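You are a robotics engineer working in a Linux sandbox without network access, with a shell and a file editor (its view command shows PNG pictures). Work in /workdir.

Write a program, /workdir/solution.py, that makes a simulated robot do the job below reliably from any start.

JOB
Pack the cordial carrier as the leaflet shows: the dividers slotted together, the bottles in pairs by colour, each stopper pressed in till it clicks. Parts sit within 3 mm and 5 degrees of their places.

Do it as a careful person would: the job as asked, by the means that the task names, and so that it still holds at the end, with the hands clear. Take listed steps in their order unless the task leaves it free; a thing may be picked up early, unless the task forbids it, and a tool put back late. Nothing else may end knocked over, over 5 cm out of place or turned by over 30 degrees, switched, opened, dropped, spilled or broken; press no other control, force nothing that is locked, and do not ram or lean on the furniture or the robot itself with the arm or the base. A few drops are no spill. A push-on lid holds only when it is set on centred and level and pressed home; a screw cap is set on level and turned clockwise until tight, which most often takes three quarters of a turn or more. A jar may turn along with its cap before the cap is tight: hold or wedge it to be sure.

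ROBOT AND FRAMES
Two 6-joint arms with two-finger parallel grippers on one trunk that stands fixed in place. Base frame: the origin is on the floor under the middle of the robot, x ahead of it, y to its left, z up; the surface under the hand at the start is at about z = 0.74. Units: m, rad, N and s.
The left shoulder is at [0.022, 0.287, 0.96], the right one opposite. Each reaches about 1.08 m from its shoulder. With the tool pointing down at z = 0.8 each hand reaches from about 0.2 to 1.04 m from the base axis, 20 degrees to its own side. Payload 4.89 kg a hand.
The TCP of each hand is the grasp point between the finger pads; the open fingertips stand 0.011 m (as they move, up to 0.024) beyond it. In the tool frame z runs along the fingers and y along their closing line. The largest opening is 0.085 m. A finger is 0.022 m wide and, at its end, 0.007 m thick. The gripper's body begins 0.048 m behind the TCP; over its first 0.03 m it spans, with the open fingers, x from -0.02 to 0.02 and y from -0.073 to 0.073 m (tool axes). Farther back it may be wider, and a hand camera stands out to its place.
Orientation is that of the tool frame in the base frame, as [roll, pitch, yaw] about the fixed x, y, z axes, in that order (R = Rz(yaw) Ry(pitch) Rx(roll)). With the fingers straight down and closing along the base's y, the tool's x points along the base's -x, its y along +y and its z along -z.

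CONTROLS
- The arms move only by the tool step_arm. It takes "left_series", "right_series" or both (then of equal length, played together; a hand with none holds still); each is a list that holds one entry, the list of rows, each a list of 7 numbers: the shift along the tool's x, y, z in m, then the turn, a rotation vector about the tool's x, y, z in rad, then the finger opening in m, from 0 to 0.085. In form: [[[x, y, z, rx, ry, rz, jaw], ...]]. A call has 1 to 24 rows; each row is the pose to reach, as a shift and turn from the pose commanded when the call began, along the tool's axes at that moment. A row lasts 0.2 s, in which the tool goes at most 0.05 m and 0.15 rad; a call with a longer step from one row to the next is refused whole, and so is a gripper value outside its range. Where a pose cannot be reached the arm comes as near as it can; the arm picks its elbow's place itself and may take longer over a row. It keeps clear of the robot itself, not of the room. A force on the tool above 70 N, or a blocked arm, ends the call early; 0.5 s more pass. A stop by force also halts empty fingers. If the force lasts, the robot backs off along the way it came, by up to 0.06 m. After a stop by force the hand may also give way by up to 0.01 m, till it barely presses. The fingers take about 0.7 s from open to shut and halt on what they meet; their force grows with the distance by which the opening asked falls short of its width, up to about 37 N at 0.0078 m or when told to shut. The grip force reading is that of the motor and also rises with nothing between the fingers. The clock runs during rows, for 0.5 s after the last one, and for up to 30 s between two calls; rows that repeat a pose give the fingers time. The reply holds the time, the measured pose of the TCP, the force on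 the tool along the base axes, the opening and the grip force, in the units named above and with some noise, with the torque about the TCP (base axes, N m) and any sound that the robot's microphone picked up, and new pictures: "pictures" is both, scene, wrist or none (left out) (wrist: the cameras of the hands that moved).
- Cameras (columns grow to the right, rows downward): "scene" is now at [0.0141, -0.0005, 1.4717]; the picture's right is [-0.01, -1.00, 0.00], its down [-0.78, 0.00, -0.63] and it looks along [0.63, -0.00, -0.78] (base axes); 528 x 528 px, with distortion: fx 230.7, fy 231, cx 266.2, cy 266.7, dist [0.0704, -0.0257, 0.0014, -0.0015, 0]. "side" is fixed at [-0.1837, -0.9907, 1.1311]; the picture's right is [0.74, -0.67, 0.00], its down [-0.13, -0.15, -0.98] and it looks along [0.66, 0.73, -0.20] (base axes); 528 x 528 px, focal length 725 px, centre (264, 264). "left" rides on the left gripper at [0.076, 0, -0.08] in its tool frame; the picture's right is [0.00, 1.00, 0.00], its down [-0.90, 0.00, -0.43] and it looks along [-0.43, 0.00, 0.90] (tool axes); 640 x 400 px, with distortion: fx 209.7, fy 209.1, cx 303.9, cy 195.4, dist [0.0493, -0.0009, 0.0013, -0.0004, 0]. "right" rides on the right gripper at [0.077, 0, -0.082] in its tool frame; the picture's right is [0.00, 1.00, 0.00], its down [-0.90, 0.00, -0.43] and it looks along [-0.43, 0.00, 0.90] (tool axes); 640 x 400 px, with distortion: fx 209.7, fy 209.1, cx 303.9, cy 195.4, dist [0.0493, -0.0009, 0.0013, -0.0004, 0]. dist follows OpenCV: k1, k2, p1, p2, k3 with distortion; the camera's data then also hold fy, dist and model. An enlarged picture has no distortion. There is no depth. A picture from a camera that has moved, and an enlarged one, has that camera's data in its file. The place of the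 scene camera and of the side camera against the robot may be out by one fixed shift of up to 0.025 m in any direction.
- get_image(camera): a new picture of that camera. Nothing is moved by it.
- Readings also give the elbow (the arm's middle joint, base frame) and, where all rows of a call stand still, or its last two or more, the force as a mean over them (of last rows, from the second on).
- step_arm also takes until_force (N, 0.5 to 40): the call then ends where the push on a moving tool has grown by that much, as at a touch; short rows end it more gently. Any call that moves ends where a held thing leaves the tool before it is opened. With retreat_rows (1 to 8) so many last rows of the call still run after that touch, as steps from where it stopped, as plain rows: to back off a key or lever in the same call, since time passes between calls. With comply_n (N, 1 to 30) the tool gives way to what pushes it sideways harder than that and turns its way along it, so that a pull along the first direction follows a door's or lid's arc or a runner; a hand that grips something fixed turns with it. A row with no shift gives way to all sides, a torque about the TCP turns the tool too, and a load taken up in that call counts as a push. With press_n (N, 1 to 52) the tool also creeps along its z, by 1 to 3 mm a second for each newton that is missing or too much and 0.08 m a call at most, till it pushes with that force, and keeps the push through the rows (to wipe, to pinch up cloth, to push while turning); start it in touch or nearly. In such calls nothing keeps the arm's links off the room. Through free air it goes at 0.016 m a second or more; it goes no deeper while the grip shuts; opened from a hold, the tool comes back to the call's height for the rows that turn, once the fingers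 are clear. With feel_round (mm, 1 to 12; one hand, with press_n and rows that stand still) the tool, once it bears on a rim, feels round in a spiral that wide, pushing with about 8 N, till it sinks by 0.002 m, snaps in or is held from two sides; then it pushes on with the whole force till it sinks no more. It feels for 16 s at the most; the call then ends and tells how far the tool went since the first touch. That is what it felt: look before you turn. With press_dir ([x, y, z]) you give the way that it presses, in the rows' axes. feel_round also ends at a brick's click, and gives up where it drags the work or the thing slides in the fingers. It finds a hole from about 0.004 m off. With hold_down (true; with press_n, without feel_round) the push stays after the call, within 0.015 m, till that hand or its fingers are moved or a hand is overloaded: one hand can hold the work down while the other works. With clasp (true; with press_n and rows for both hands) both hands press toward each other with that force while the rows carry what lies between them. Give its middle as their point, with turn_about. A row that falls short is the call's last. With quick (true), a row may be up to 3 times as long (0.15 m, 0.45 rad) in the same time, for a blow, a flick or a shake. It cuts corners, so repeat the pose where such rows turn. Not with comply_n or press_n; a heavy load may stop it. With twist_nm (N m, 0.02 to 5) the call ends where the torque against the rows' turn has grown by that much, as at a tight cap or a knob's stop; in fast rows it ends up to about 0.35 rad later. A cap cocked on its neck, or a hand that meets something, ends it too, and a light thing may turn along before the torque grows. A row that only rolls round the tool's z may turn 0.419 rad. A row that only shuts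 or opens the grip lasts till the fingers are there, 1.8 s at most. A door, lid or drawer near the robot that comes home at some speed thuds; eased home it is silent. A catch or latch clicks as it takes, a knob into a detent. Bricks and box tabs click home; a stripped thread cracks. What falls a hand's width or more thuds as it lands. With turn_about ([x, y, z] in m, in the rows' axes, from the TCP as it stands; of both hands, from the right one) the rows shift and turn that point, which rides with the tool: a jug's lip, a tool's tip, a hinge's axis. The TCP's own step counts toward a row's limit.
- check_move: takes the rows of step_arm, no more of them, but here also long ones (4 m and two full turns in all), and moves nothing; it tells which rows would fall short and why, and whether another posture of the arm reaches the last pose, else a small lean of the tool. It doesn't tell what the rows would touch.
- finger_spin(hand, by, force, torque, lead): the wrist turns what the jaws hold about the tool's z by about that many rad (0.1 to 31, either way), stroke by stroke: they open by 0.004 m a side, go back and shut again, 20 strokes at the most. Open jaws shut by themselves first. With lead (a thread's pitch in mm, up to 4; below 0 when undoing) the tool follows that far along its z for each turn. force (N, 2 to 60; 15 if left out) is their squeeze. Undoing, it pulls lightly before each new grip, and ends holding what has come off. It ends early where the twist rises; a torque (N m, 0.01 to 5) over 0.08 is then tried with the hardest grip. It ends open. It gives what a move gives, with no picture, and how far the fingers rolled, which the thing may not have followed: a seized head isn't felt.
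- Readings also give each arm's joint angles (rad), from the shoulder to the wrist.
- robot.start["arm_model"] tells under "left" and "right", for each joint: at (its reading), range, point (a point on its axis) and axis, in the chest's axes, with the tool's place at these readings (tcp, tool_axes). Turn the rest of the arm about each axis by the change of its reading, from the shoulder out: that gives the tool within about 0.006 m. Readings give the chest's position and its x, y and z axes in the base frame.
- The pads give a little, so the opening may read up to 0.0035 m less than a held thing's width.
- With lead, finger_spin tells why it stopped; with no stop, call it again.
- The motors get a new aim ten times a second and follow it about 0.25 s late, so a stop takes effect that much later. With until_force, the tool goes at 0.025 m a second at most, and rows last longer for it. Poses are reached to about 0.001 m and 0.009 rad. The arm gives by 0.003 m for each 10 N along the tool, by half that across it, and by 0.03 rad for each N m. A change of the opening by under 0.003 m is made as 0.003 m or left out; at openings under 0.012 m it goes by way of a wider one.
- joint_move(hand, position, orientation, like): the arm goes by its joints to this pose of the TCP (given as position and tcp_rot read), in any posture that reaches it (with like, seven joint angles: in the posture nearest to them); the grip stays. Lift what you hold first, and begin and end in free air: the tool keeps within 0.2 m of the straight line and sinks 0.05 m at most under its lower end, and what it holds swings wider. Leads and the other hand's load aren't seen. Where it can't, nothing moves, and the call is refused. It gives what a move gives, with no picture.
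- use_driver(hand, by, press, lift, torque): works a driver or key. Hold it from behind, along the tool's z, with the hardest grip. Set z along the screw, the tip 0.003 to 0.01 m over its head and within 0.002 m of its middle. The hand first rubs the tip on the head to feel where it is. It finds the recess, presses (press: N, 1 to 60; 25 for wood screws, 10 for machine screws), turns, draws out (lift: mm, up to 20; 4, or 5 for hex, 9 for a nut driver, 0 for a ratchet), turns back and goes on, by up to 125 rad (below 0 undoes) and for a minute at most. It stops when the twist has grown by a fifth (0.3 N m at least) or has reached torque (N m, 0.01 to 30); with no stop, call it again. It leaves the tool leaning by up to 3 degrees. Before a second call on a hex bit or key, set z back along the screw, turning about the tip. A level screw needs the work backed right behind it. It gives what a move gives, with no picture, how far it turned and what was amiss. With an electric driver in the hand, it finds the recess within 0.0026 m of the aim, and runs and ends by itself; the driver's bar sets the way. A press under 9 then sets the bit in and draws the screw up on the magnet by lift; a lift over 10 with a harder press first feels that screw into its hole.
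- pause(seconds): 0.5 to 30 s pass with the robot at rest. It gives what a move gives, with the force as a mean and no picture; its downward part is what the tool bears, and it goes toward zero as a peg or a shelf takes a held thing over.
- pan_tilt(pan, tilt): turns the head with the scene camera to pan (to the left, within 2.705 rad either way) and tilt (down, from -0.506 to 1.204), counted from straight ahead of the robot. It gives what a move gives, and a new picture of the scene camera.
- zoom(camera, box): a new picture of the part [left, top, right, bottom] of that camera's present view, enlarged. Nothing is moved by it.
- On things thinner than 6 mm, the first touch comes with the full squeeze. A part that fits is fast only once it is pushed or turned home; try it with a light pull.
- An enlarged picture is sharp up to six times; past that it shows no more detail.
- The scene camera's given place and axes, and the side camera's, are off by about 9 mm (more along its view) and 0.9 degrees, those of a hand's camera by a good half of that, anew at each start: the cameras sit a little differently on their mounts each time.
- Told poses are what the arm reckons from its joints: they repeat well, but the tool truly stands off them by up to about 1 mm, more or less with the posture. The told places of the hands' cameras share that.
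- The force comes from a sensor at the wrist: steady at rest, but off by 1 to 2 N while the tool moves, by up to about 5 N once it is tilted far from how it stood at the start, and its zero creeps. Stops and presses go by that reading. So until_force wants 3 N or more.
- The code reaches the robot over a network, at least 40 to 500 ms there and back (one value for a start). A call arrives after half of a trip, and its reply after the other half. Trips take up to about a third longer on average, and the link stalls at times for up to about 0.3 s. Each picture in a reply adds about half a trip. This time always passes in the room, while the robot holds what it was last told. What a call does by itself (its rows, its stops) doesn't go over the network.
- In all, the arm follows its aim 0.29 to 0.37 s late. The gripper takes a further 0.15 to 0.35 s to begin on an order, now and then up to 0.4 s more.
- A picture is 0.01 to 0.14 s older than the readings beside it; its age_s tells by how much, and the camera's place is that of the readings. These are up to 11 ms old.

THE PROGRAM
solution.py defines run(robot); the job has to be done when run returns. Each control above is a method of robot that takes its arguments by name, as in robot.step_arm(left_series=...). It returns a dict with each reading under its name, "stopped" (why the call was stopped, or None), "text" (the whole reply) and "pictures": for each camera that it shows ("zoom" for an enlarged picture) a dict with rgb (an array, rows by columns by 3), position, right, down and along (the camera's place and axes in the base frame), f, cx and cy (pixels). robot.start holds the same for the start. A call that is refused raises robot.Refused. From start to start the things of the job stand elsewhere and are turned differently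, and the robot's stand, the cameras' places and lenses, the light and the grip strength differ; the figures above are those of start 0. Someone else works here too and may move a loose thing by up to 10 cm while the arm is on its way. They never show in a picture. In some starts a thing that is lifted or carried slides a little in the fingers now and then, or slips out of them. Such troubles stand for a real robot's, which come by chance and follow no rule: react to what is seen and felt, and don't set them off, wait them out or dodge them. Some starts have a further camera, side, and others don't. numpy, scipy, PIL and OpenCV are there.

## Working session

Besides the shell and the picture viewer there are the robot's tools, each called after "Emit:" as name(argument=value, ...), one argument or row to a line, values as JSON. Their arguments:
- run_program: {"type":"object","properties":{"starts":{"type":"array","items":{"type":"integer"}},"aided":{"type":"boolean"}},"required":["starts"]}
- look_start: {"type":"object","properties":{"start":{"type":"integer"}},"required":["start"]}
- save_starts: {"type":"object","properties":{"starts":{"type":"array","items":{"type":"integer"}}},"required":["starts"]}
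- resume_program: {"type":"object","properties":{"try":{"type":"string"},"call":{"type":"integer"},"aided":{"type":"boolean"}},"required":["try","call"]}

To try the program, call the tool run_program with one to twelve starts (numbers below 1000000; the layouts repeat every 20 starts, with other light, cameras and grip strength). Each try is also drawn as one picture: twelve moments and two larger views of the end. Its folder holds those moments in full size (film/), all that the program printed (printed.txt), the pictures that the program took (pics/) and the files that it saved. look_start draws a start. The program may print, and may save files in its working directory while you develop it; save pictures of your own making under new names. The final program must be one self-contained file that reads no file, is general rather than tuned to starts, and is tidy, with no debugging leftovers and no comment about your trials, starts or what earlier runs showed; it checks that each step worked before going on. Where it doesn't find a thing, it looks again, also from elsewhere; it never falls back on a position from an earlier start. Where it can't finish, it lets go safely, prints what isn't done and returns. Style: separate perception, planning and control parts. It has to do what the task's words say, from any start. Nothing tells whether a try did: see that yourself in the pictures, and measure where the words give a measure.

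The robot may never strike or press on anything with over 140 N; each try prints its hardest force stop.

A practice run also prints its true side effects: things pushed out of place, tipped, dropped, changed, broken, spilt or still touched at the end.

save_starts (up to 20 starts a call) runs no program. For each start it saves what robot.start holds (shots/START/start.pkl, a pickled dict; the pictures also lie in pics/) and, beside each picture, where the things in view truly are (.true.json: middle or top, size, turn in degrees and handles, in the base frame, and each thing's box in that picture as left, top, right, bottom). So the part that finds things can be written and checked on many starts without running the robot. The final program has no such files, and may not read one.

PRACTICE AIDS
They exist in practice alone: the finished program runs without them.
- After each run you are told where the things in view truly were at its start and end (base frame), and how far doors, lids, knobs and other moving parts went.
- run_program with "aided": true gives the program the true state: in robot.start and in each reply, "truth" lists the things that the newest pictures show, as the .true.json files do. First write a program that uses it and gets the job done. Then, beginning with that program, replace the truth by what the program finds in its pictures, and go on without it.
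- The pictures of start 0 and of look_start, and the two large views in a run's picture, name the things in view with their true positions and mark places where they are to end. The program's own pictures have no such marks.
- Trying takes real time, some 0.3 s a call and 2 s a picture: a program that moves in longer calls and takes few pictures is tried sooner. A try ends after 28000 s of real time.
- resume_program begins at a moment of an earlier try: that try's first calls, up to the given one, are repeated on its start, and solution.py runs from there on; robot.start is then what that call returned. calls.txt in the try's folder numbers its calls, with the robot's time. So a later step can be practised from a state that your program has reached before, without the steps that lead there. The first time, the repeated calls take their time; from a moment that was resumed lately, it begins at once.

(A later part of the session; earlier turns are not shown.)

```bash
cd /workdir && ls -la && wc -l src/* && ls runs | tail -30 && cat dev/build.sh dev/ed.py
```

```text
total 124
drwxr-xr-x  9 agent agent  4096 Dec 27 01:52 .
drwxr-xr-x 22 root  root   4096 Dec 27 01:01 ..
drwxr-xr-x  2 agent agent  4096 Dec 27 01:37 __pycache__
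drwxr-xr-x  2 agent agent  4096 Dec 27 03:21 dev
drwxr-xr-x  2 agent agent  4096 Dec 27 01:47 pics
drwxr-xr-x 27 agent agent  4096 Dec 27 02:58 runs
drwxr-xr-x 22 agent agent  4096 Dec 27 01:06 shots
-rw-r--r--  1 agent agent 83660 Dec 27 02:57 solution.py
drwxr-xr-x  2 agent agent  4096 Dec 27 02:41 src
drwxr-xr-x  3 agent agent  4096 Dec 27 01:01 start0
-rw-r--r--  1 agent agent  1162 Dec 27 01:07 tt.py
  143 src/a_geometry.py
  218 src/b_models.py
  421 src/c_perception.py
  324 src/d_planning.py
  162 src/e_control.py
  387 src/f_job.py
 1655 total
002_start0
003_start0
004_start0
005_start0
006_start2
006_start4
007_start0
008_start14
008_start18
008_start19
008_start32
008_start35
008_start5
008_start9
009_start0
009_start11
009_start7
010_start0
010_start12
010_start18
010_start19
010_start2
010_start4
010_start5
010_start9
#!/bin/bash
cd /workdir; python - "$@" <<'P'
import sys,glob
s='\n'.join(open(f).read() for f in sorted(glob.glob('src/*.py')))
if 'final' not in sys.argv: s+=open('dev/tail.py').read()
if len(sys.argv)>2: s+='\nREPLAY=(%r,%d)\n'%('/workdir/runs/'+sys.argv[1]+'/log.pkl',int(sys.argv[2]))
open('solution.py','w').write(s)
P
def sub(p,*pairs):
    p='/workdir/src/'+[f for f in __import__('os').listdir('/workdir/src') if f.startswith(p)][0]; s=open(p).read()
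    for a,b in pairs:
        assert a in s,a
        s=s.replace(a,b)
    open(p,'w').write(s)
def cut(p,a,b,new):
    p='/workdir/src/'+[f for f in __import__('os').listdir('/workdir/src') if f.startswith(p)][0]; s=open(p).read()
    i=s.index(a); j=s.index(b,i) if b else len(s)
    open(p,'w').write(s[:i]+new+s[j:])
```

```bash
cd /workdir && cat src/e_control.py
```

```text
# ------------------------------------------------------------------- control

WIDE_OPEN = 85 * MM
CREEP = 2.5 * MM        # length of a row while feeling for something
NOTCH = np.r_[[1 * MM] * 3, [0.5 * DEG] * 3]    # the least step that the arm makes


class Setback(Exception):
    """A step did not go as planned."""


class Link:
    """The line to the robot; it keeps the newest readings and counts the clicks heard."""

    def __init__(self, robot):
        self.robot, self.readings, self.clicks = robot, robot.start, 0

    def command(self, tool, **arguments):
        try:
            reply = getattr(self.robot, tool)(**arguments)
        except self.robot.Refused as refusal:
            raise Setback(f"{tool} was refused: {refusal}") from refusal
        self.readings = {**self.readings, **reply}
        self.clicks += any(line.startswith("heard") and ("snap" in line or "click" in line)
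                           for line in reply["text"].splitlines())
        return reply


class Eye:
    """One of the robot's cameras."""

    def __init__(self, link, name):
        self.link, self.name, self.camera = link, name, Camera()
        self.picture = link.readings["pictures"][name]

    def told_place(self):
        return told_pose(self.picture)

    def look(self, screens, target=None, radius=0.0):
        """A new view of all that the camera sees, or an enlarged one of a ball around a target."""
        if target is None:
            self.picture = self.link.command("get_image", camera=self.name)["pictures"][self.name]
            return View(self.picture, self.camera, screens)
        local = transform(inverse(self.told_place() @ self.camera.mount), target + self.camera.drift)
        scale, size = self.picture["f"] / max(local[2], 0.01), np.array(self.picture["rgb"].shape[1::-1])
        half = size * np.clip(scale * radius / size.min(), 1 / 12, 1 / 2)
        middle = np.clip(local[:2] * scale + (self.picture["cx"], self.picture["cy"]), half, size - half)
        frame_box = [int(round(edge)) for edge in np.r_[middle - half, middle + half]]
        return View(self.link.command("zoom", camera=self.name, box=frame_box)["pictures"]["zoom"], self.camera, screens)


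class Head(Eye):
    def __init__(self, link):
        super().__init__(link, "scene")
        self.camera.grain = 0.8 * MM

    def turn(self, pan, down):
        self.picture = self.link.command("pan_tilt", pan=pan, tilt=down)["pictures"][self.name]


class Arm(Eye):
    """One arm, with its gripper and its camera."""

    def __init__(self, link, side):
        super().__init__(link, side)
        chest = frame(link.readings["chest position"])
        chest[:3, :3] = np.transpose(link.readings["chest axes"])
        self.linkage = Linkage(link.readings["arm_model"][side], chest)
        self.bracket = inverse(self.pose) @ told_pose(self.picture)
        self.opening = WIDE_OPEN
        self.load = None        # the thing between the fingers, with its pose in the hand's frame

    @property
    def pose(self):
        position, turn = (self.link.readings[f"{self.name}_{key}"] for key in ("position", "tcp_rot"))
        return frame(position - self.camera.drift, *turn[::-1]) @ TOOL_FROM_HAND

    @property
    def width(self):
        return max(self.link.readings[f"{self.name}_width"], 0.0)

    @property
    def held(self):
        return Thing(self.load.kind, self.pose @ self.load.pose)

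    @property
    def balls(self):
        balls = hand_balls(self.width)
        return np.r_[balls, load_balls(self.load.kind, self.load.pose)] if self.load else balls

    @property
    def fingers(self):
        return [(solid, self.pose) for solid in finger_solids(self.width)]

    def told_place(self):
        return shifted(self.pose, self.camera.drift) @ self.bracket

    def view(self, target=None, radius=0.0):
        return self.look(self.fingers, target, radius)

    def steps_to(self, poses):
        """The shift and turn, in the tool's axes, from where the hand is to each pose."""
        steps = TOOL_FROM_HAND @ inverse(self.pose) @ np.array(poses) @ TOOL_FROM_HAND
        return np.c_[steps[:, :3, 3], Rotation.from_matrix(steps[:, :3, :3]).as_rotvec()]

    def play(self, steps, force=None):
        """Runs one call's rows, with a force only till the hand meets that much. Tells whether it did."""
        rows = np.c_[steps, np.full(len(steps), self.opening)].tolist()
        guard = {"until_force": force} if force else {}
        stopped = self.link.command("step_arm", **{f"{self.name}_series": [rows]}, **guard)["stopped"] or ""
        if self.load and ("left the tool" in stopped or self.width < 2 * MM):
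            name, self.load = self.load.kind.name, None
            raise Setback(f"the {name} slipped out of the fingers")
        if stopped and not force:
            raise Setback(f"the {self.name} hand was stopped: {stopped}")
        return bool(stopped)

    def follow(self, poses, stride=0.04, force=None):
        """Moves through the poses and checks that the hand arrives, unless it meets the given force."""
        path = spaced(self.pose, poses, stride)
        for first in range(0, len(path), 22):
            part = path[first:first + 22]
            if self.play(self.steps_to(part + part[-1:]), force):
                return True
            if not force and (abs(self.steps_to(part[-1:])) > 5 * NOTCH).any():
                raise Setback(f"the {self.name} hand fell short of its aim")
        return False

    def settle(self, goal):
        """Moves straight to a pose close by, as exactly as the arm can."""
        if (abs(self.steps_to([goal])) > 4 * NOTCH).any():
            self.follow([goal], 0.015)
        for _ in range(3):
            step = np.round(self.steps_to([goal]) / NOTCH) * NOTCH
            if step.any():
                self.play(np.r_[step, step])

    def feel(self, goal, force, stride=CREEP):
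        """Creeps toward a pose till it meets a force. Tells whether it did."""
        return self.follow([goal], stride, force)

    def grip(self, opening):
        if opening != self.opening:
            self.opening = opening
            self.play(np.zeros((2, 6)))

    def release(self, opening):
        self.load = None
        self.grip(opening)


def spaced(start, poses, stride):
    """Poses that lead from the start through the given ones, each no more than a row from the last."""
    path = []
    for pose in poses:
        gap = inverse(start) @ pose
        shift, turn = gap[:3, 3], Rotation.from_matrix(gap[:3, :3]).as_rotvec()
        count = int(max(length(shift) / stride, length(turn) / 0.13)) + 1
        path += [start @ twist(shift * share, turn * share) for share in np.arange(1, count + 1) / count]
        start = pose
    return path
```

```bash
cd /workdir && cat src/f_job.py
```

```text
# ----------------------------------------------------------------------- job

SIDES = {"right": -1, "left": 1}
ATTEMPTS = 9            # transfers and fresh looks allowed for one seat
TOUCH = 7               # force in newtons that counts as meeting something
PRESSES = (32, 40)      # forces in newtons with which a stopper is pressed, till it clicks
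HOME = 6 * MM           # a thing that stops within this height of its place has gone in
SEARCH = ((0, 0), (0, 1), (0, -1), (1, 0), (-1, 0), (0, 2), (0, -2), (2, 0), (-2, 0))


class Crew:
    """The head and both arms, of which one works while the other is parked."""

    def __init__(self, robot, world):
        self.link, self.world = Link(robot), world
        self.head = Head(self.link)
        self.arms = {side: Arm(self.link, side) for side in SIDES}
        self.unparked = set(SIDES)

    def use(self, side):
        self.park(self.unparked - {side})
        self.unparked.add(side)
        return self.arms[side]

    def park(self, sides=SIDES):
        for side in sorted(self.unparked & set(sides)):
            self.travel(self.arms[side], frame((0.4, 0.56 * SIDES[side], 1.08)))
            self.unparked.remove(side)

    def route(self, arm, goal):
        return plan_route(arm.linkage, arm.pose, goal, arm.balls, self.world.solids())

    def travel(self, arm, goal, legs=3):
        """Takes a hand up, across and down to a pose, or only the first legs of that way."""
        route = self.route(arm, goal)
        if route is None:
            raise Setback(f"there is no clear way for the {arm.name} hand")
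        for leg in route[:legs]:
            arm.follow(leg[1::2])

    def face(self, arm, target, distance, ray=(0.18, 0, -1), yaw=0.0, pitch=0.0):
        """Takes a hand's camera to where it sees a target along about a ray. Tells whether it could."""
        ray = transform(frame(yaw=yaw, pitch=pitch), ray)
        balls = arm.balls if arm.load else hand_balls(WIDE_OPEN)
        for goal in plan_views(arm.linkage, target, distance, ray, yaw, pitch):
            if room(arm.linkage, goal[None], balls, self.world.solids())[0] > 0.02 and self.route(arm, goal):
                self.travel(arm, goal)
                arm.grip(0 if arm.load else WIDE_OPEN)
                return True
        return False

    def head_view(self, target=None, radius=0.0):
        hands = [solid for arm in self.arms.values() for solid in (*arm.fingers, (HAND_BODY, arm.pose))]
        return self.head.look(hands, target, radius)


class Scout:
    """Finds the things and keeps what is known of them up to date."""

    def __init__(self, crew, world):
        self.crew, self.world = crew, world

    def find_workplace(self):
        """Finds the mat and the carrier from the head, turning it if need be."""
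        self.crew.park()
        for turn in (None, (0.0, 0.75), (0.4, 0.75), (-0.4, 0.75), (0.0, 1.0)):
            if turn:
                self.crew.head.turn(*turn)
            view = self.crew.head_view()
            mat = find_mat([view])
            balance(view, mat)
            carrier = find_carrier([self.crew.head_view(mat.middle, 0.35)], mat.pose, 0.15)
            if mat.score > 0.3 and carrier.score > 0.5:
                self.world.mat, self.world.carrier = mat, carrier
                return
        raise Setback("the carrier is nowhere to be seen")

    def calibrate(self, side, first):
        """Learns how a hand's camera sits by looking at the carrier from many sides."""
        crew, world, sign = self.crew, self.world, SIDES[side]
        arm, top = crew.use(side), transform(world.carrier.pose, (0, 0, CARRIER.height))
        crew.face(arm, top, 0.35)
        wide = [arm.view()]
        balance(wide[0], world.mat)
        carrier = find_carrier(wide, world.carrier.pose, 0.12)
        if first:
            world.mat, world.carrier = find_mat(wide), carrier
        top, close = transform(carrier.pose, (0, 0, CARRIER.height)), []
        for yaw, pitch in ((0, -20), (-60, 0), (0, 20), (80, 0), (140, 0)):
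            if crew.face(arm, top, 0.25, yaw=yaw * sign * DEG, pitch=pitch * DEG):
                close.append(arm.view(top, 0.125))
        wide += self.overlook(side, 0)
        for reach in (15 * MM, 3 * MM):
            carrier = refine(carrier, close + wide, freedom((10, 10, 2), (0, 0, 2)), reach, mount_free=freedom(6, 1))
        if carrier.score < 0.7:
            raise Setback(f"the {side} camera does not show the carrier clearly")
        drift = carrier.middle - world.carrier.middle
        if first:
            world.mat = refine(raised_to(world.mat, carrier), wide, freedom((20, 20, 0), (0, 0, 3)), 20 * MM)
        elif length(drift) < 5 * MM:
            arm.camera.drift, carrier = drift, world.carrier
        world.carrier = carrier
        return wide[1:]

    def calibrate_head(self):
        """Learns how the head's camera sits from the carrier, whose place the hands have measured."""
        self.crew.park()
        carrier, camera = self.world.carrier, self.crew.head.camera
        view = self.crew.head_view(carrier.middle, 0.15)
        camera.drift = camera.drift + match(CARRIER, [carrier.pose], [view], 0.08)[0].middle - carrier.middle
        for reach in (10 * MM, 3 * MM):
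            refine(carrier, [view], FIXED, reach, mount_free=freedom(15, 1.5))

    def overlook(self, side, attempt):
        """Two views of one side of the table, from other places at each attempt."""
        arm, views = self.crew.use(side), []
        for x, y in (((-20, 170), (-70, 400)), ((-160, 260), (40, 450)), ((40, 100), (-170, 480)))[attempt % 3]:
            target = transform(self.world.mat.pose, np.array([x, y * SIDES[side], 0]) * MM)
            self.crew.face(arm, target, 0.37)
            views.append(arm.view(target, 0.25 if attempt else 0.21))
        return views

    def survey(self, side, views, wanted):
        """Takes stock of one side of the table; wanted tells how many things of each kind are unpacked."""
        world = self.world
        world.loose = [thing for thing in world.loose if world.side_of(thing) != side]
        centre = transform(world.mat.pose, (-0.05, 0.3 * SIDES[side], 0))

        def missing(kind):
            return max(0, wanted[kind] - sum(thing.kind is kind for thing in world.loose))

        for kinds in (BOTTLES, (HANDLE, SHORT), (STOPPER,)):
            guesses = {kind: search(kind, views, world, centre, (0.29, 0.34)) for kind in kinds if missing(kind)}
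            while batch := [guesses[kind].pop(0) for kind in guesses for _ in guesses[kind][:missing(kind)]]:
                world.loose += distinct(self.examine(side, batch), world.things())
        world.clutter[side] = find_clutter(views, world, centre, (0.29, 0.45))

    def examine(self, side, guesses):
        """Looks closely at each guess from two places, and returns the things that are really there."""
        crew, world, found = self.crew, self.world, []
        guesses = sorted(guesses, key=lambda guess: guess.middle[0])
        while guesses:
            group = [guess for guess in guesses if length(guess.middle - guesses[0].middle) < 0.16]
            guesses = [guess for guess in guesses if guess not in group]
            arm, views = crew.use(side), []
            for ray in ((0.02, 0.2, -1), (0.36, -0.2, -1)):
                if crew.face(arm, np.mean([guess.middle for guess in group], 0), 0.29, ray):
                    views.append([arm.view(guess.middle, 1.5 * guess.kind.radius) for guess in group])
            for guess, pair in zip(group, zip(*views)):
                found.append(recognise(guess.kind, guess.middle, world.levels(guess.middle), pair,
                                       0.5 * guess.kind.radius, world.screens(guess)))
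        return [thing for thing in found if thing.score > thing.kind.clear]

    def confirm(self, arm, thing, without=None):
        """The exact pose of a resting thing before the hand; None if it is not where it was thought."""
        view = arm.view(thing.middle, 1.25 * thing.kind.radius)
        seen = find_again(thing, [view], self.world.screens(thing, without))
        return seen if seen.score > 0.35 and fill(seen, [view]) > 0.4 else None

    def check_load(self, arm):
        """Measures how the held thing sits between the fingers."""
        held = arm.held
        views = [arm.view(held.middle, 1.3 * held.kind.radius)]
        if held.kind is not STOPPER:
            views.append(self.crew.head_view(held.middle, 1.3 * held.kind.radius))
        seen = find_in_hand(held, arm.pose, views, self.world.screens(held))
        if seen.score > 0.3:
            arm.load = Thing(held.kind, inverse(arm.pose) @ seen.pose)

    def check_carrier(self, arm):
        """Measures the carrier again, and looks round for it if it has been moved."""
        world = self.world
        hiding = [solid for seat in world.packed for solid in world.thing_in(seat).solids]
        hiding += arm.held.solids if arm.load else []
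        carrier = world.carrier
        for _ in range(3):
            view = arm.view(transform(carrier.pose, (0, 0, CARRIER.height)), 0.125)
            carrier = refine(carrier, [view], freedom((3, 3, 0), (0, 0, 1.5)), 4 * MM, hiding)
            if carrier.score > 0.6:
                world.carrier = carrier
                return
            carrier = find_carrier([arm.view(), self.crew.head_view(carrier.middle, 0.25)], world.carrier.pose, 0.13)
        raise Setback("the carrier is not to be seen where it was")

    def check_mouth(self, arm, seat):
        """Measures where the mouth of the bottle in a seat is."""
        for _ in range(2):
            bottle = self.world.thing_in(seat)
            view = arm.view(transform(bottle.pose, (0, 0, bottle.kind.height - 12 * MM)), 0.032)
            seen = find_again(bottle, [view], self.world.screens(bottle) + arm.held.solids)
            if seen.score > 0.35:
                self.world.packed[seat] = inverse(self.world.carrier.pose) @ seen.pose
                return
            self.check_carrier(arm)
        raise Setback(f"the mouth of the {seat.name} is not to be seen")


def raised_to(thing, other):
    return replace(thing, pose=raised(thing.pose, other.pose[2, 3] - thing.pose[2, 3]))


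class Packer:
    """Works through the leaflet."""

    def __init__(self, robot):
        self.world = World()
        self.crew = Crew(robot, self.world)
        self.scout = Scout(self.crew, self.world)
        self.seats = [seat for step in leaflet() for seat in step]
        self.done = []
        self.surveys = 0

    def wanted(self):
        return Counter(seat.kind for seat in self.seats if seat not in self.world.packed)

    def prepare(self):
        self.scout.find_workplace()
        for index, side in enumerate(SIDES):
            views = self.scout.calibrate(side, first=not index)
            self.scout.survey(side, views, self.wanted())
            if not index:
                self.scout.calibrate_head()

    def take_stock(self, kind, side):
        """Looks over the table again, one side first, till every thing of a kind is accounted for."""
        for side in (side, *(SIDES.keys() - {side})):
            self.scout.survey(side, self.scout.overlook(side, self.surveys), self.wanted())
            if sum(thing.kind is kind for thing in self.world.loose) >= self.wanted()[kind]:
                return
        self.surveys += 1

    def fill(self, seat):
        """Gets the right thing into a seat, starting afresh after each setback."""
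        stale = None
        for _ in range(ATTEMPTS):
            plan = None
            try:
                if stale:
                    self.take_stock(seat.kind, stale)
                    stale = None
                if seat not in self.world.packed:
                    linkages = {side: arm.linkage for side, arm in self.crew.arms.items()}
                    plan = plan_step(linkages, self.world, seat)
                    if plan is None:
                        raise Setback(f"no {seat.kind.name} that could be taken is in sight")
                    self.transfer(plan)
                if seat in self.world.packed:
                    if seat.kind is STOPPER:
                        self.press(seat)
                    return self.done.append(seat)
            except Setback as setback:
                print(f"{seat.name}: {setback}")
                self.let_go(plan)
                if seat not in self.world.packed:
                    stale = self.world.side_of(plan.thing) if plan else min(self.crew.unparked, default="left")
        raise Setback(f"the {seat.name} could not be packed")

    def transfer(self, plan):
        arm = self.crew.use(plan.side)
        self.pick(arm, plan)
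        if plan.seat:
            self.insert(arm, plan)
        else:
            self.set_down(arm, plan.goal, plan.opening)
            self.world.loose += self.scout.examine(plan.side, [Thing(plan.thing.kind, plan.goal)])

    def pick(self, arm, plan):
        """Takes a thing and lifts it free."""
        world, thing = self.world, Thing(plan.thing.kind, plan.start)
        arm.grip(min(arm.opening, plan.opening))
        self.crew.travel(arm, backed_off(thing.pose @ plan.grasp.pose))
        arm.grip(plan.opening)
        world.loose.remove(plan.thing)
        for _ in range(3):
            expected, thing = thing, self.scout.confirm(arm, thing)
            if thing is None:
                raise Setback(f"the {expected.kind.name} is no longer where it was")
            hand = thing.pose @ plan.grasp.pose
            arm.settle(backed_off(hand))
            if length(thing.middle - expected.middle) < 3 * MM:
                break
        plan.start = thing.pose
        if arm.feel(hand, TOUCH) or length(arm.pose[:3, 3] - hand[:3, 3]) > 3 * MM:
            raise Setback(f"the fingers did not get round the {thing.kind.name}")
        arm.settle(hand)
        arm.grip(0)
        if abs(arm.width - plan.grasp.width) > 3.5 * MM:
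            arm.grip(plan.opening)
            raise Setback(f"the fingers did not shut on the {thing.kind.name} as they should")
        miss = inverse(arm.pose) @ hand
        arm.load = Thing(thing.kind, frame(miss[:3, 3] * (1, 0, 1), pitch=angles(miss)[1]) @ inverse(plan.grasp.pose))
        arm.follow([raised(arm.pose, lift_height(thing, world.solids()))], 10 * MM)

    def insert(self, arm, plan):
        """Carries the held thing to its seat and lowers it in."""
        world, seat = self.world, plan.seat
        turn = inverse(world.place_of(seat)) @ plan.goal

        def hand_at(shift):
            return shifted(world.place_of(seat) @ turn, shift) @ inverse(arm.load.pose)

        self.crew.travel(arm, hand_at(hover_shift(seat)), legs=2)
        self.scout.check_carrier(arm)
        self.scout.check_load(arm)
        self.crew.travel(arm, hand_at(hover_shift(seat)))
        for offset in SEARCH:
            if seat.under:
                self.scout.check_mouth(arm, seat.under)
            else:
                self.scout.check_carrier(arm)
            self.scout.check_load(arm)
            aside = plan.goal[:3, :2] @ (np.array(offset) * seat.kind.play)
            if self.lower(arm, hand_at(aside), seat.depth):
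                world.packed[seat] = inverse(world.carrier.pose) @ world.place_of(seat) @ turn
                self.open_and_leave(arm, plan.opening)
                return
            arm.follow([raised(arm.pose, hand_at(hover_shift(seat))[2, 3] - arm.pose[2, 3])], 10 * MM)
        raise Setback("it does not go in")

    def lower(self, arm, hand, depth):
        """Lowers the held thing till it bears on something. Tells whether the hand got down to its pose."""
        arm.settle(raised(hand, depth + 14 * MM))
        touched = arm.feel(raised(arm.pose, -depth - 26 * MM), TOUCH)
        return touched and arm.pose[2, 3] - hand[2, 3] < HOME

    def open_and_leave(self, arm, opening):
        arm.release(opening)
        arm.follow([backed_off(arm.pose)], 10 * MM)

    def set_down(self, arm, pose, opening):
        """Puts the held thing down at a pose."""
        for _ in range(2):
            self.crew.travel(arm, shifted(pose, hover_shift(None)) @ inverse(arm.load.pose))
            self.scout.check_load(arm)
        hand = pose @ inverse(arm.load.pose)
        arm.settle(raised(hand, 14 * MM))
        arm.feel(raised(hand, -1 * MM), 4, 1 * MM)
        self.open_and_leave(arm, opening)

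    def press(self, seat):
        """Presses a stopper that stands in its bottle till it clicks."""
        crew, world = self.crew, self.world
        arm, stopper = crew.use(min(crew.unparked, default="right")), world.thing_in(seat)
        seen = self.scout.confirm(arm, stopper, without=seat) or stopper
        top = transform(seen.pose, (0, 0, STOPPER.height))
        hand = plan_press(arm.linkage, arm.pose, top, world.solids(without=seat))
        if hand is None:
            raise Setback("there is no room to press it")
        arm.grip(0)
        crew.travel(arm, raised(hand, 20 * MM))
        arm.settle(raised(hand, 12 * MM))
        clicks = crew.link.clicks
        if not arm.feel(raised(arm.pose, -18 * MM), TOUCH, 2 * MM):
            arm.follow([raised(hand, 30 * MM)])
            del world.packed[seat]
            raise Setback("it is not in its bottle")
        for force in PRESSES:
            if crew.link.clicks == clicks:
                arm.feel(raised(arm.pose, -20 * MM), force, 1 * MM)
        arm.follow([raised(hand, 30 * MM)], 10 * MM)
        if crew.link.clicks == clicks:
            raise Setback("it has not clicked")

    def let_go(self, plan):
        """Puts back whatever is still held, and draws the hands away from what they are near."""
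        for side in self.crew.unparked:
            arm = self.crew.arms[side]
            if arm.load:
                self.set_down(arm, plan.start, plan.opening)
            elif room(arm.linkage, arm.pose[None], arm.balls, self.world.solids())[0] < 0.03:
                arm.follow([backed_off(arm.pose)], 10 * MM)

    def pack(self):
        try:
            self.prepare()
            for seat in self.seats:
                self.fill(seat)
        except Setback as setback:
            print(f"Giving up: {setback}")
        self.crew.park()
        undone = [seat.name for seat in self.seats if seat not in self.done]
        print("Not done: " + ", ".join(undone) if undone else "The carrier is packed.")


def run(robot):
    Packer(robot).pack()
```

```bash
cd /workdir && cat src/a_geometry.py src/b_models.py
```

```text
"""Packs the cordial carrier as its leaflet shows.

Two short dividers and the handle are slotted in, then the bottles in pairs by
colour, then each stopper is pressed in till it clicks.

The file has these parts: geometry, models of the things, perception, planning,
control, and the job that ties them together. Poses are 4x4 matrices in the base
frame, in metres; the sizes of things are written in millimetres.
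"""
import itertools
from collections import Counter
from dataclasses import dataclass, field, replace

import cv2
import numpy as np
from scipy.ndimage import maximum_filter, maximum_filter1d
from scipy.spatial import ConvexHull
from scipy.spatial.transform import Rotation

MM = 1e-3
DEG = np.pi / 180


# ------------------------------------------------------------------ geometry

def frame(position=(0, 0, 0), yaw=0.0, pitch=0.0, roll=0.0):
    """The pose with this position and the turn Rz(yaw) Ry(pitch) Rx(roll); takes arrays too."""
    position = np.asarray(position, float)
    pose = np.zeros(np.broadcast(position[..., 0], yaw, pitch, roll).shape + (4, 4))
    cy, sy, cp, sp, cr, sr = (f(a) for a in (yaw, pitch, roll) for f in (np.cos, np.sin))
    rows = ((cy * cp, cy * sp * sr - sy * cr, cy * sp * cr + sy * sr),
            (sy * cp, sy * sp * sr + cy * cr, sy * sp * cr - cy * sr),
            (-sp, cp * sr, cp * cr))
    for i, j in itertools.product(range(3), repeat=2):
        pose[..., i, j] = rows[i][j]
    pose[..., :3, 3] = position
    pose[..., 3, 3] = 1
    return pose


def angles(pose):
    """Yaw, pitch and roll of a pose, as frame() takes them."""
    return np.stack([np.arctan2(pose[..., 1, 0], pose[..., 0, 0]),
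                     np.arcsin(np.clip(-pose[..., 2, 0], -1, 1)),
                     np.arctan2(pose[..., 2, 1], pose[..., 2, 2])], -1)


def twist(shift, turn):
    """The pose with this shift and this rotation vector."""
    pose = frame(shift)
    pose[:3, :3] = Rotation.from_rotvec(turn).as_matrix()
    return pose


def shifted(pose, by):
    moved = pose.copy()
    moved[..., :3, 3] += by
    return moved


def raised(pose, by):
    return shifted(pose, (0, 0, by))


def inverse(pose):
    return np.linalg.inv(pose)


def transform(pose, points):
    """Points given in the frame of a pose, or of each of many, in the outer frame."""
    points = np.asarray(points, float)
    origin = pose[..., :3, 3] if points.ndim == 1 else pose[..., None, :3, 3]
    return points @ np.swapaxes(pose[..., :3, :3], -1, -2) + origin


def length(vectors):
    return np.linalg.norm(vectors, axis=-1)


def unit(vectors):
    return vectors / np.maximum(length(vectors)[..., None], 1e-12)


def wrap(angle):
    return (angle + np.pi) % (2 * np.pi) - np.pi


def tilt(pose):
    """The angle between a pose's z axis and the vertical."""
    return np.arccos(np.clip(pose[..., 2, 2], -1, 1))


def levelled(pose):
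    """The pose turned about its own z till its y axis is level."""
    return frame(pose[:3, 3], np.arctan2(pose[1, 2], pose[0, 2]), tilt(pose))


def grid(*axes):
    """Every combination of the given values, one to a row."""
    return np.array(list(itertools.product(*axes)), float)


COMPASS = unit(np.delete(grid(*[(-1, 0, 1)] * 3), 13, 0))


class Solid:
    """A convex body, given by its corners in millimetres."""

    def __init__(self, corners):
        self.corners = np.asarray(corners, float) * MM
        bevels = np.c_[COMPASS, -(self.corners @ COMPASS.T).max(0)]
        self.planes = np.unique(np.r_[ConvexHull(self.corners).equations, bevels].round(6), axis=0)
        self.middle = (self.corners.min(0) + self.corners.max(0)) / 2
        self.radius = length(self.corners - self.middle).max()

    def distance(self, points):
        """How far points are outside the body at least; below zero inside it."""
        return (points @ self.planes[:, :3].T + self.planes[:, 3]).max(-1)

    def blocks(self, eye, points):
        """Whether the body stands between the eye and each of the points."""
        start = self.planes[:, :3] @ eye + self.planes[:, 3]
        slope = (points - eye) @ self.planes[:, :3].T
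        cross = -start / np.where(slope == 0, 1e-12, slope)
        enter = np.where(slope < 0, cross, 0).max(-1)
        leave = np.where(slope >= 0, cross, 1).min(-1)
        return (np.minimum(leave, 1) - enter) * length(points - eye) > 0.3 * MM


def box(xs, ys, zs):
    return Solid(grid(xs, ys, zs))


def plate(*profile):
    """A 6 mm board in the x-z plane, symmetric about z; the profile lists (half width, height)."""
    return Solid([(side * x, y, z) for x, z in profile for side in (-1, 1) for y in (-3, 3)])


def lathe(*profile, sides=32):
    """A body of revolution about z; the profile lists (radius, height)."""
    around = np.arange(sides) * 2 * np.pi / sides
    return Solid([(r * np.cos(a), r * np.sin(a), z) for r, z in profile for a in around])


# -------------------------------------------------------------------- models

def band(value, low, high, soft):
    """One between low and high, fading to zero outside them."""
    return np.clip(np.minimum(value - low, high - value) / (2 * soft) + 0.5, 0, 1)


@dataclass(frozen=True)
class Colour:
    """A range of hue (degrees) and chroma, in a picture balanced so that the mat is grey."""
    hue: tuple
    chroma: tuple

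    def __call__(self, rgb):
        total = rgb.sum(-1) + 30
        warm = (rgb[..., 0] - rgb[..., 1]) / total
        sallow = (rgb[..., 1] - rgb[..., 2]) / total
        return (band(np.arctan2(sallow, warm) / DEG, *self.hue, 3)
                * band(np.hypot(warm, sallow), *self.chroma, 0.015))


ANY = Colour((-360, 360), (-1, 9))
GREY = Colour((-360, 360), (-1, 0.06))
WOOD = Colour((12, 54), (0.07, 0.36))
TAN = Colour((28, 56), (0.07, 0.36))
BROWN = Colour((-14, 28), (0.05, 0.3))
GREEN = Colour((102, 175), (0.06, 1))
YELLOW = Colour((53, 98), (0.09, 1))
RED = Colour((-10, 17), (0.28, 1))
PURPLE = Colour((-85, -12), (0.06, 1))
VIVID = Colour((43, 200), (0.16, 1))


@dataclass(eq=False)
class Kind:
    """A sort of thing. Its frame has the origin at the foot and z up when the thing is packed."""
    name: str
    looks: tuple            # (solid, colour) pairs whose outlines show in a picture
    bulk: tuple             # solids that take up room
    rests: tuple = (0,)     # tilts in degrees at which it comes to rest
    round: bool = False
    glass: tuple = ()       # solids that show by their outlines alone
    clear: float = 0.3      # score from which it counts as seen
    play: tuple = (0, 0)    # how far it may miss its seat along its x and y and still go in

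    def __post_init__(self):
        self.corners = np.vstack([solid.corners for solid in self.bulk])
        self.middle = self.looks[0][0].middle
        self.radius = length(self.corners - self.middle).max()
        self.height = self.corners[:, 2].max()


def bottle(name, colour):
    cordial = (lathe((21, 3.5), (21, 67), (19.7, 73.5), (10.7, 86)), lathe((8.7, 94), (8.7, 95)))
    glass = (lathe((21, 0), (23, 2.5), (23, 67.5), (21.7, 74), (12.5, 87)),
             lathe((11.8, 112), (11.8, 117), (11, 118)))
    bulk = (lathe((23, 0), (23, 72), (12, 88), sides=12), lathe((12, 88), (12, 118), sides=12))
    return Kind(name, tuple((solid, colour) for solid in cordial), bulk, (0, 90), True, glass,
                clear=0.2, play=(1.5 * MM, 1.5 * MM))


TABLE_HEIGHT = 0.74
MAT_THICKNESS = 11 * MM
MAT_SLAB = box((-150, 150), (-400, 400), (-11, 0))
RACK = box((-125, 25), (-370, -280), (0, 18))
STANDS = (box((-85, -15), (-164, -146), (0, 15)), box((-85, -15), (-224, -206), (0, 15)),
          box((76, 94), (-305, -165), (0, 20)))
TABLE = box((-900, 900), (-1200, 1200), (-200, -11))
LEAFLET = Solid([(x, y, z) for y in (-280, 220) for x, z in ((180, -11), (260, 330), (450, 330), (450, -11))])
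MAT = Kind("mat", ((MAT_SLAB, GREY),), (MAT_SLAB, RACK, *STANDS))

CARRIER = Kind("carrier", ((box((-62, 62), (-90, 90), (0, 70)), WOOD),),
               (box((-62, -53), (-90, 90), (0, 70)), box((53, 62), (-90, 90), (0, 70)),
                box((-62, 62), (-90, -81), (0, 70)), box((-62, 62), (81, 90), (0, 70)),
                box((-62, 62), (-90, 90), (0, 8))))

SHORT_BOARD = plate((53, 0), (56, 10), (56, 62))
SHORT = Kind("short divider", ((SHORT_BOARD, WOOD),), (SHORT_BOARD,), clear=0.4, play=(3 * MM, 1.2 * MM))

HANDLE_BOARDS = (plate((81, 0), (84, 10), (84, 62), (58, 92)), plate((58, 92), (53, 126), (44, 134)))
HANDLE = Kind("handle divider", tuple((board, GREEN) for board in HANDLE_BOARDS), HANDLE_BOARDS,
              clear=0.2, play=(3 * MM, 1.2 * MM))

ELDERFLOWER = bottle("yellow bottle", YELLOW)
ROSEHIP = bottle("red bottle", RED)
SLOE = bottle("purple bottle", PURPLE)
BOTTLES = (ELDERFLOWER, ROSEHIP, SLOE)

STOPPER = Kind("stopper",
               ((lathe((12.5, 13.5), (12.5, 26), (11, 27.5)), BROWN),
                (lathe((5.9, 0), (7.2, 1.5), (7.2, 13.5)), TAN)),
               (lathe((12.5, 13.5), (12.5, 27.5), sides=16), lathe((7.2, 0), (7.2, 13.5), sides=16)),
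               (0, 67, 90, 180), True, play=(1.2 * MM, 1.2 * MM))


@dataclass(eq=False)
class Thing:
    kind: Kind
    pose: np.ndarray
    score: float = 1.0      # how well the pictures bear it out, from 0 to 1

    @property
    def middle(self):
        return transform(self.pose, self.kind.middle)

    @property
    def solids(self):
        return [(solid, self.pose) for solid in self.kind.bulk]


@dataclass(eq=False)
class Seat:
    """A place in the carrier that the leaflet gives to a thing."""
    name: str
    kind: Kind
    pose: np.ndarray                # in the carrier's frame, or in that of the thing under it
    depth: float                    # how far the thing is guided on its way down
    standoff: tuple = (0, 0, 0)     # shift that keeps it clear of its neighbours till then
    under: "Seat" = None


def leaflet():
    """The steps of the leaflet in their order, each a list of seats."""
    def at(*position):
        return np.array(position) * MM

    steps = [[Seat(f"{side} short divider", SHORT, frame(at(0, y, 8)), 62 * MM)
              for side, y in (("left", 28), ("right", -28))],
             [Seat("handle divider", HANDLE, frame(at(0, 0, 8), yaw=90 * DEG), 62 * MM)]]
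    for kind, y in zip(BOTTLES, (56, 0, -56)):
        steps.append([Seat(f"{row} {kind.name}", kind, frame(at(x, y, 8)), 62 * MM, at(x / 4, 0, 0))
                      for row, x in (("far", 28), ("near", -28))])
    steps.append([Seat(f"stopper of the {seat.name}", STOPPER, frame(at(0, 0, 104.5)), 13.5 * MM, under=seat)
                  for row in zip(*steps[2:]) for seat in row])
    return steps


class World:
    """What is known of the things on the table."""

    def __init__(self):
        self.mat = self.carrier = None
        self.loose = []         # things that have still to be packed
        self.packed = {}        # for each filled seat, its thing's pose in the carrier's frame
        self.clutter = {}       # for each side, solids round other things on the table

    def place_of(self, seat):
        """The pose that a seat's thing is to have."""
        return self.carrier.pose @ (self.packed[seat.under] if seat.under else np.eye(4)) @ seat.pose

    def thing_in(self, seat):
        return Thing(seat.kind, self.carrier.pose @ self.packed[seat])

    def side_of(self, thing):
        return "left" if transform(inverse(self.mat.pose), thing.middle)[1] > 0 else "right"

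    def things(self, without=None):
        return [self.carrier, *(self.thing_in(seat) for seat in self.packed if seat is not without),
                *(thing for thing in self.loose if thing is not without)]

    def solids(self, without=None):
        """Everything that the hand has to keep clear of."""
        if self.carrier is None:
            return []
        return [*self.mat.solids, (TABLE, self.mat.pose), (LEAFLET, self.mat.pose),
                *((solid, np.eye(4)) for solids in self.clutter.values() for solid in solids),
                *(solid for thing in self.things(without) for solid in thing.solids)]

    def screens(self, thing, without=None):
        """The solids near a thing that may hide part of it."""
        near = [other for other in self.things(without)
                if 1 * MM < length(other.middle - thing.middle) < 0.16 and other is not thing]
        return [(solid, other.pose) for other in near
                for solid in (other.kind.bulk[:1] if other.kind.glass else other.kind.bulk)]

    def levels(self, spot):
        """The heights of the surfaces on which a thing at this spot may rest."""
        x, y, _ = transform(inverse(self.mat.pose), spot)
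        if LEAFLET.distance(np.array([x, y, 0])) < 5 * MM:
            return np.array([])
        beyond = max(abs(x) - MAT_SLAB.corners[-1, 0], abs(y) - MAT_SLAB.corners[-1, 1])
        heights = [0.0] * int(beyond < 12 * MM) + [-MAT_THICKNESS] * int(beyond > -6 * MM)
        heights += [RACK.corners[-1, 2]] * int(RACK.distance(np.array([x, y, 9 * MM])) < 0)
        return self.mat.pose[2, 3] + np.array(heights)

    def bears(self, thing):
        """Whether there is something under a thing for it to rest on."""
        foot = transform(thing.pose, thing.kind.corners)[:, 2].min()
        in_carrier = CARRIER.looks[0][0].distance(transform(inverse(self.carrier.pose), thing.middle)) < 0
        return not in_carrier and any(abs(foot - self.levels(thing.middle)) < 7 * MM)


# The hand's frame is the tool's turned over: z runs from the TCP up to the wrist,
# y along the closing line, and the camera rides on the -x side.
TOOL_FROM_HAND = np.diag([-1.0, 1.0, -1.0, 1.0])
HAND_CAMERA = np.array([-76, 0, 81]) * MM
HAND_BODY = box((-105, 60), (-45, 45), (75, 260))


def fingertip(width):
    """How far the fingertips stand beyond the TCP at an opening."""
    return np.sqrt(0.0575 ** 2 - (width / 2 - 0.0055) ** 2) - 0.033


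def finger_solids(width):
    """The fingers and their links, in the hand's frame and a little oversize."""
    face, tip = width / 2 / MM - 0.5, -fingertip(width) / MM - 1.5
    solids = []
    for side in (-1, 1):
        pad = [(x, side * y, z) for x in (-12.5, 12.5)
               for y, z in ((face, tip), (face + 10, tip), (face + 20, tip + 22),
                            (face + 20, tip + 45), (face, tip + 45))]
        link = [(x, side * y, z) for x in (-20, 20)
                for y, z in ((face + 4, tip + 36), (face + 22, tip + 30), (75, 60), (75, 90), (0, 90), (0, 46))]
        solids += [Solid(pad), Solid(link)]
    return solids
```

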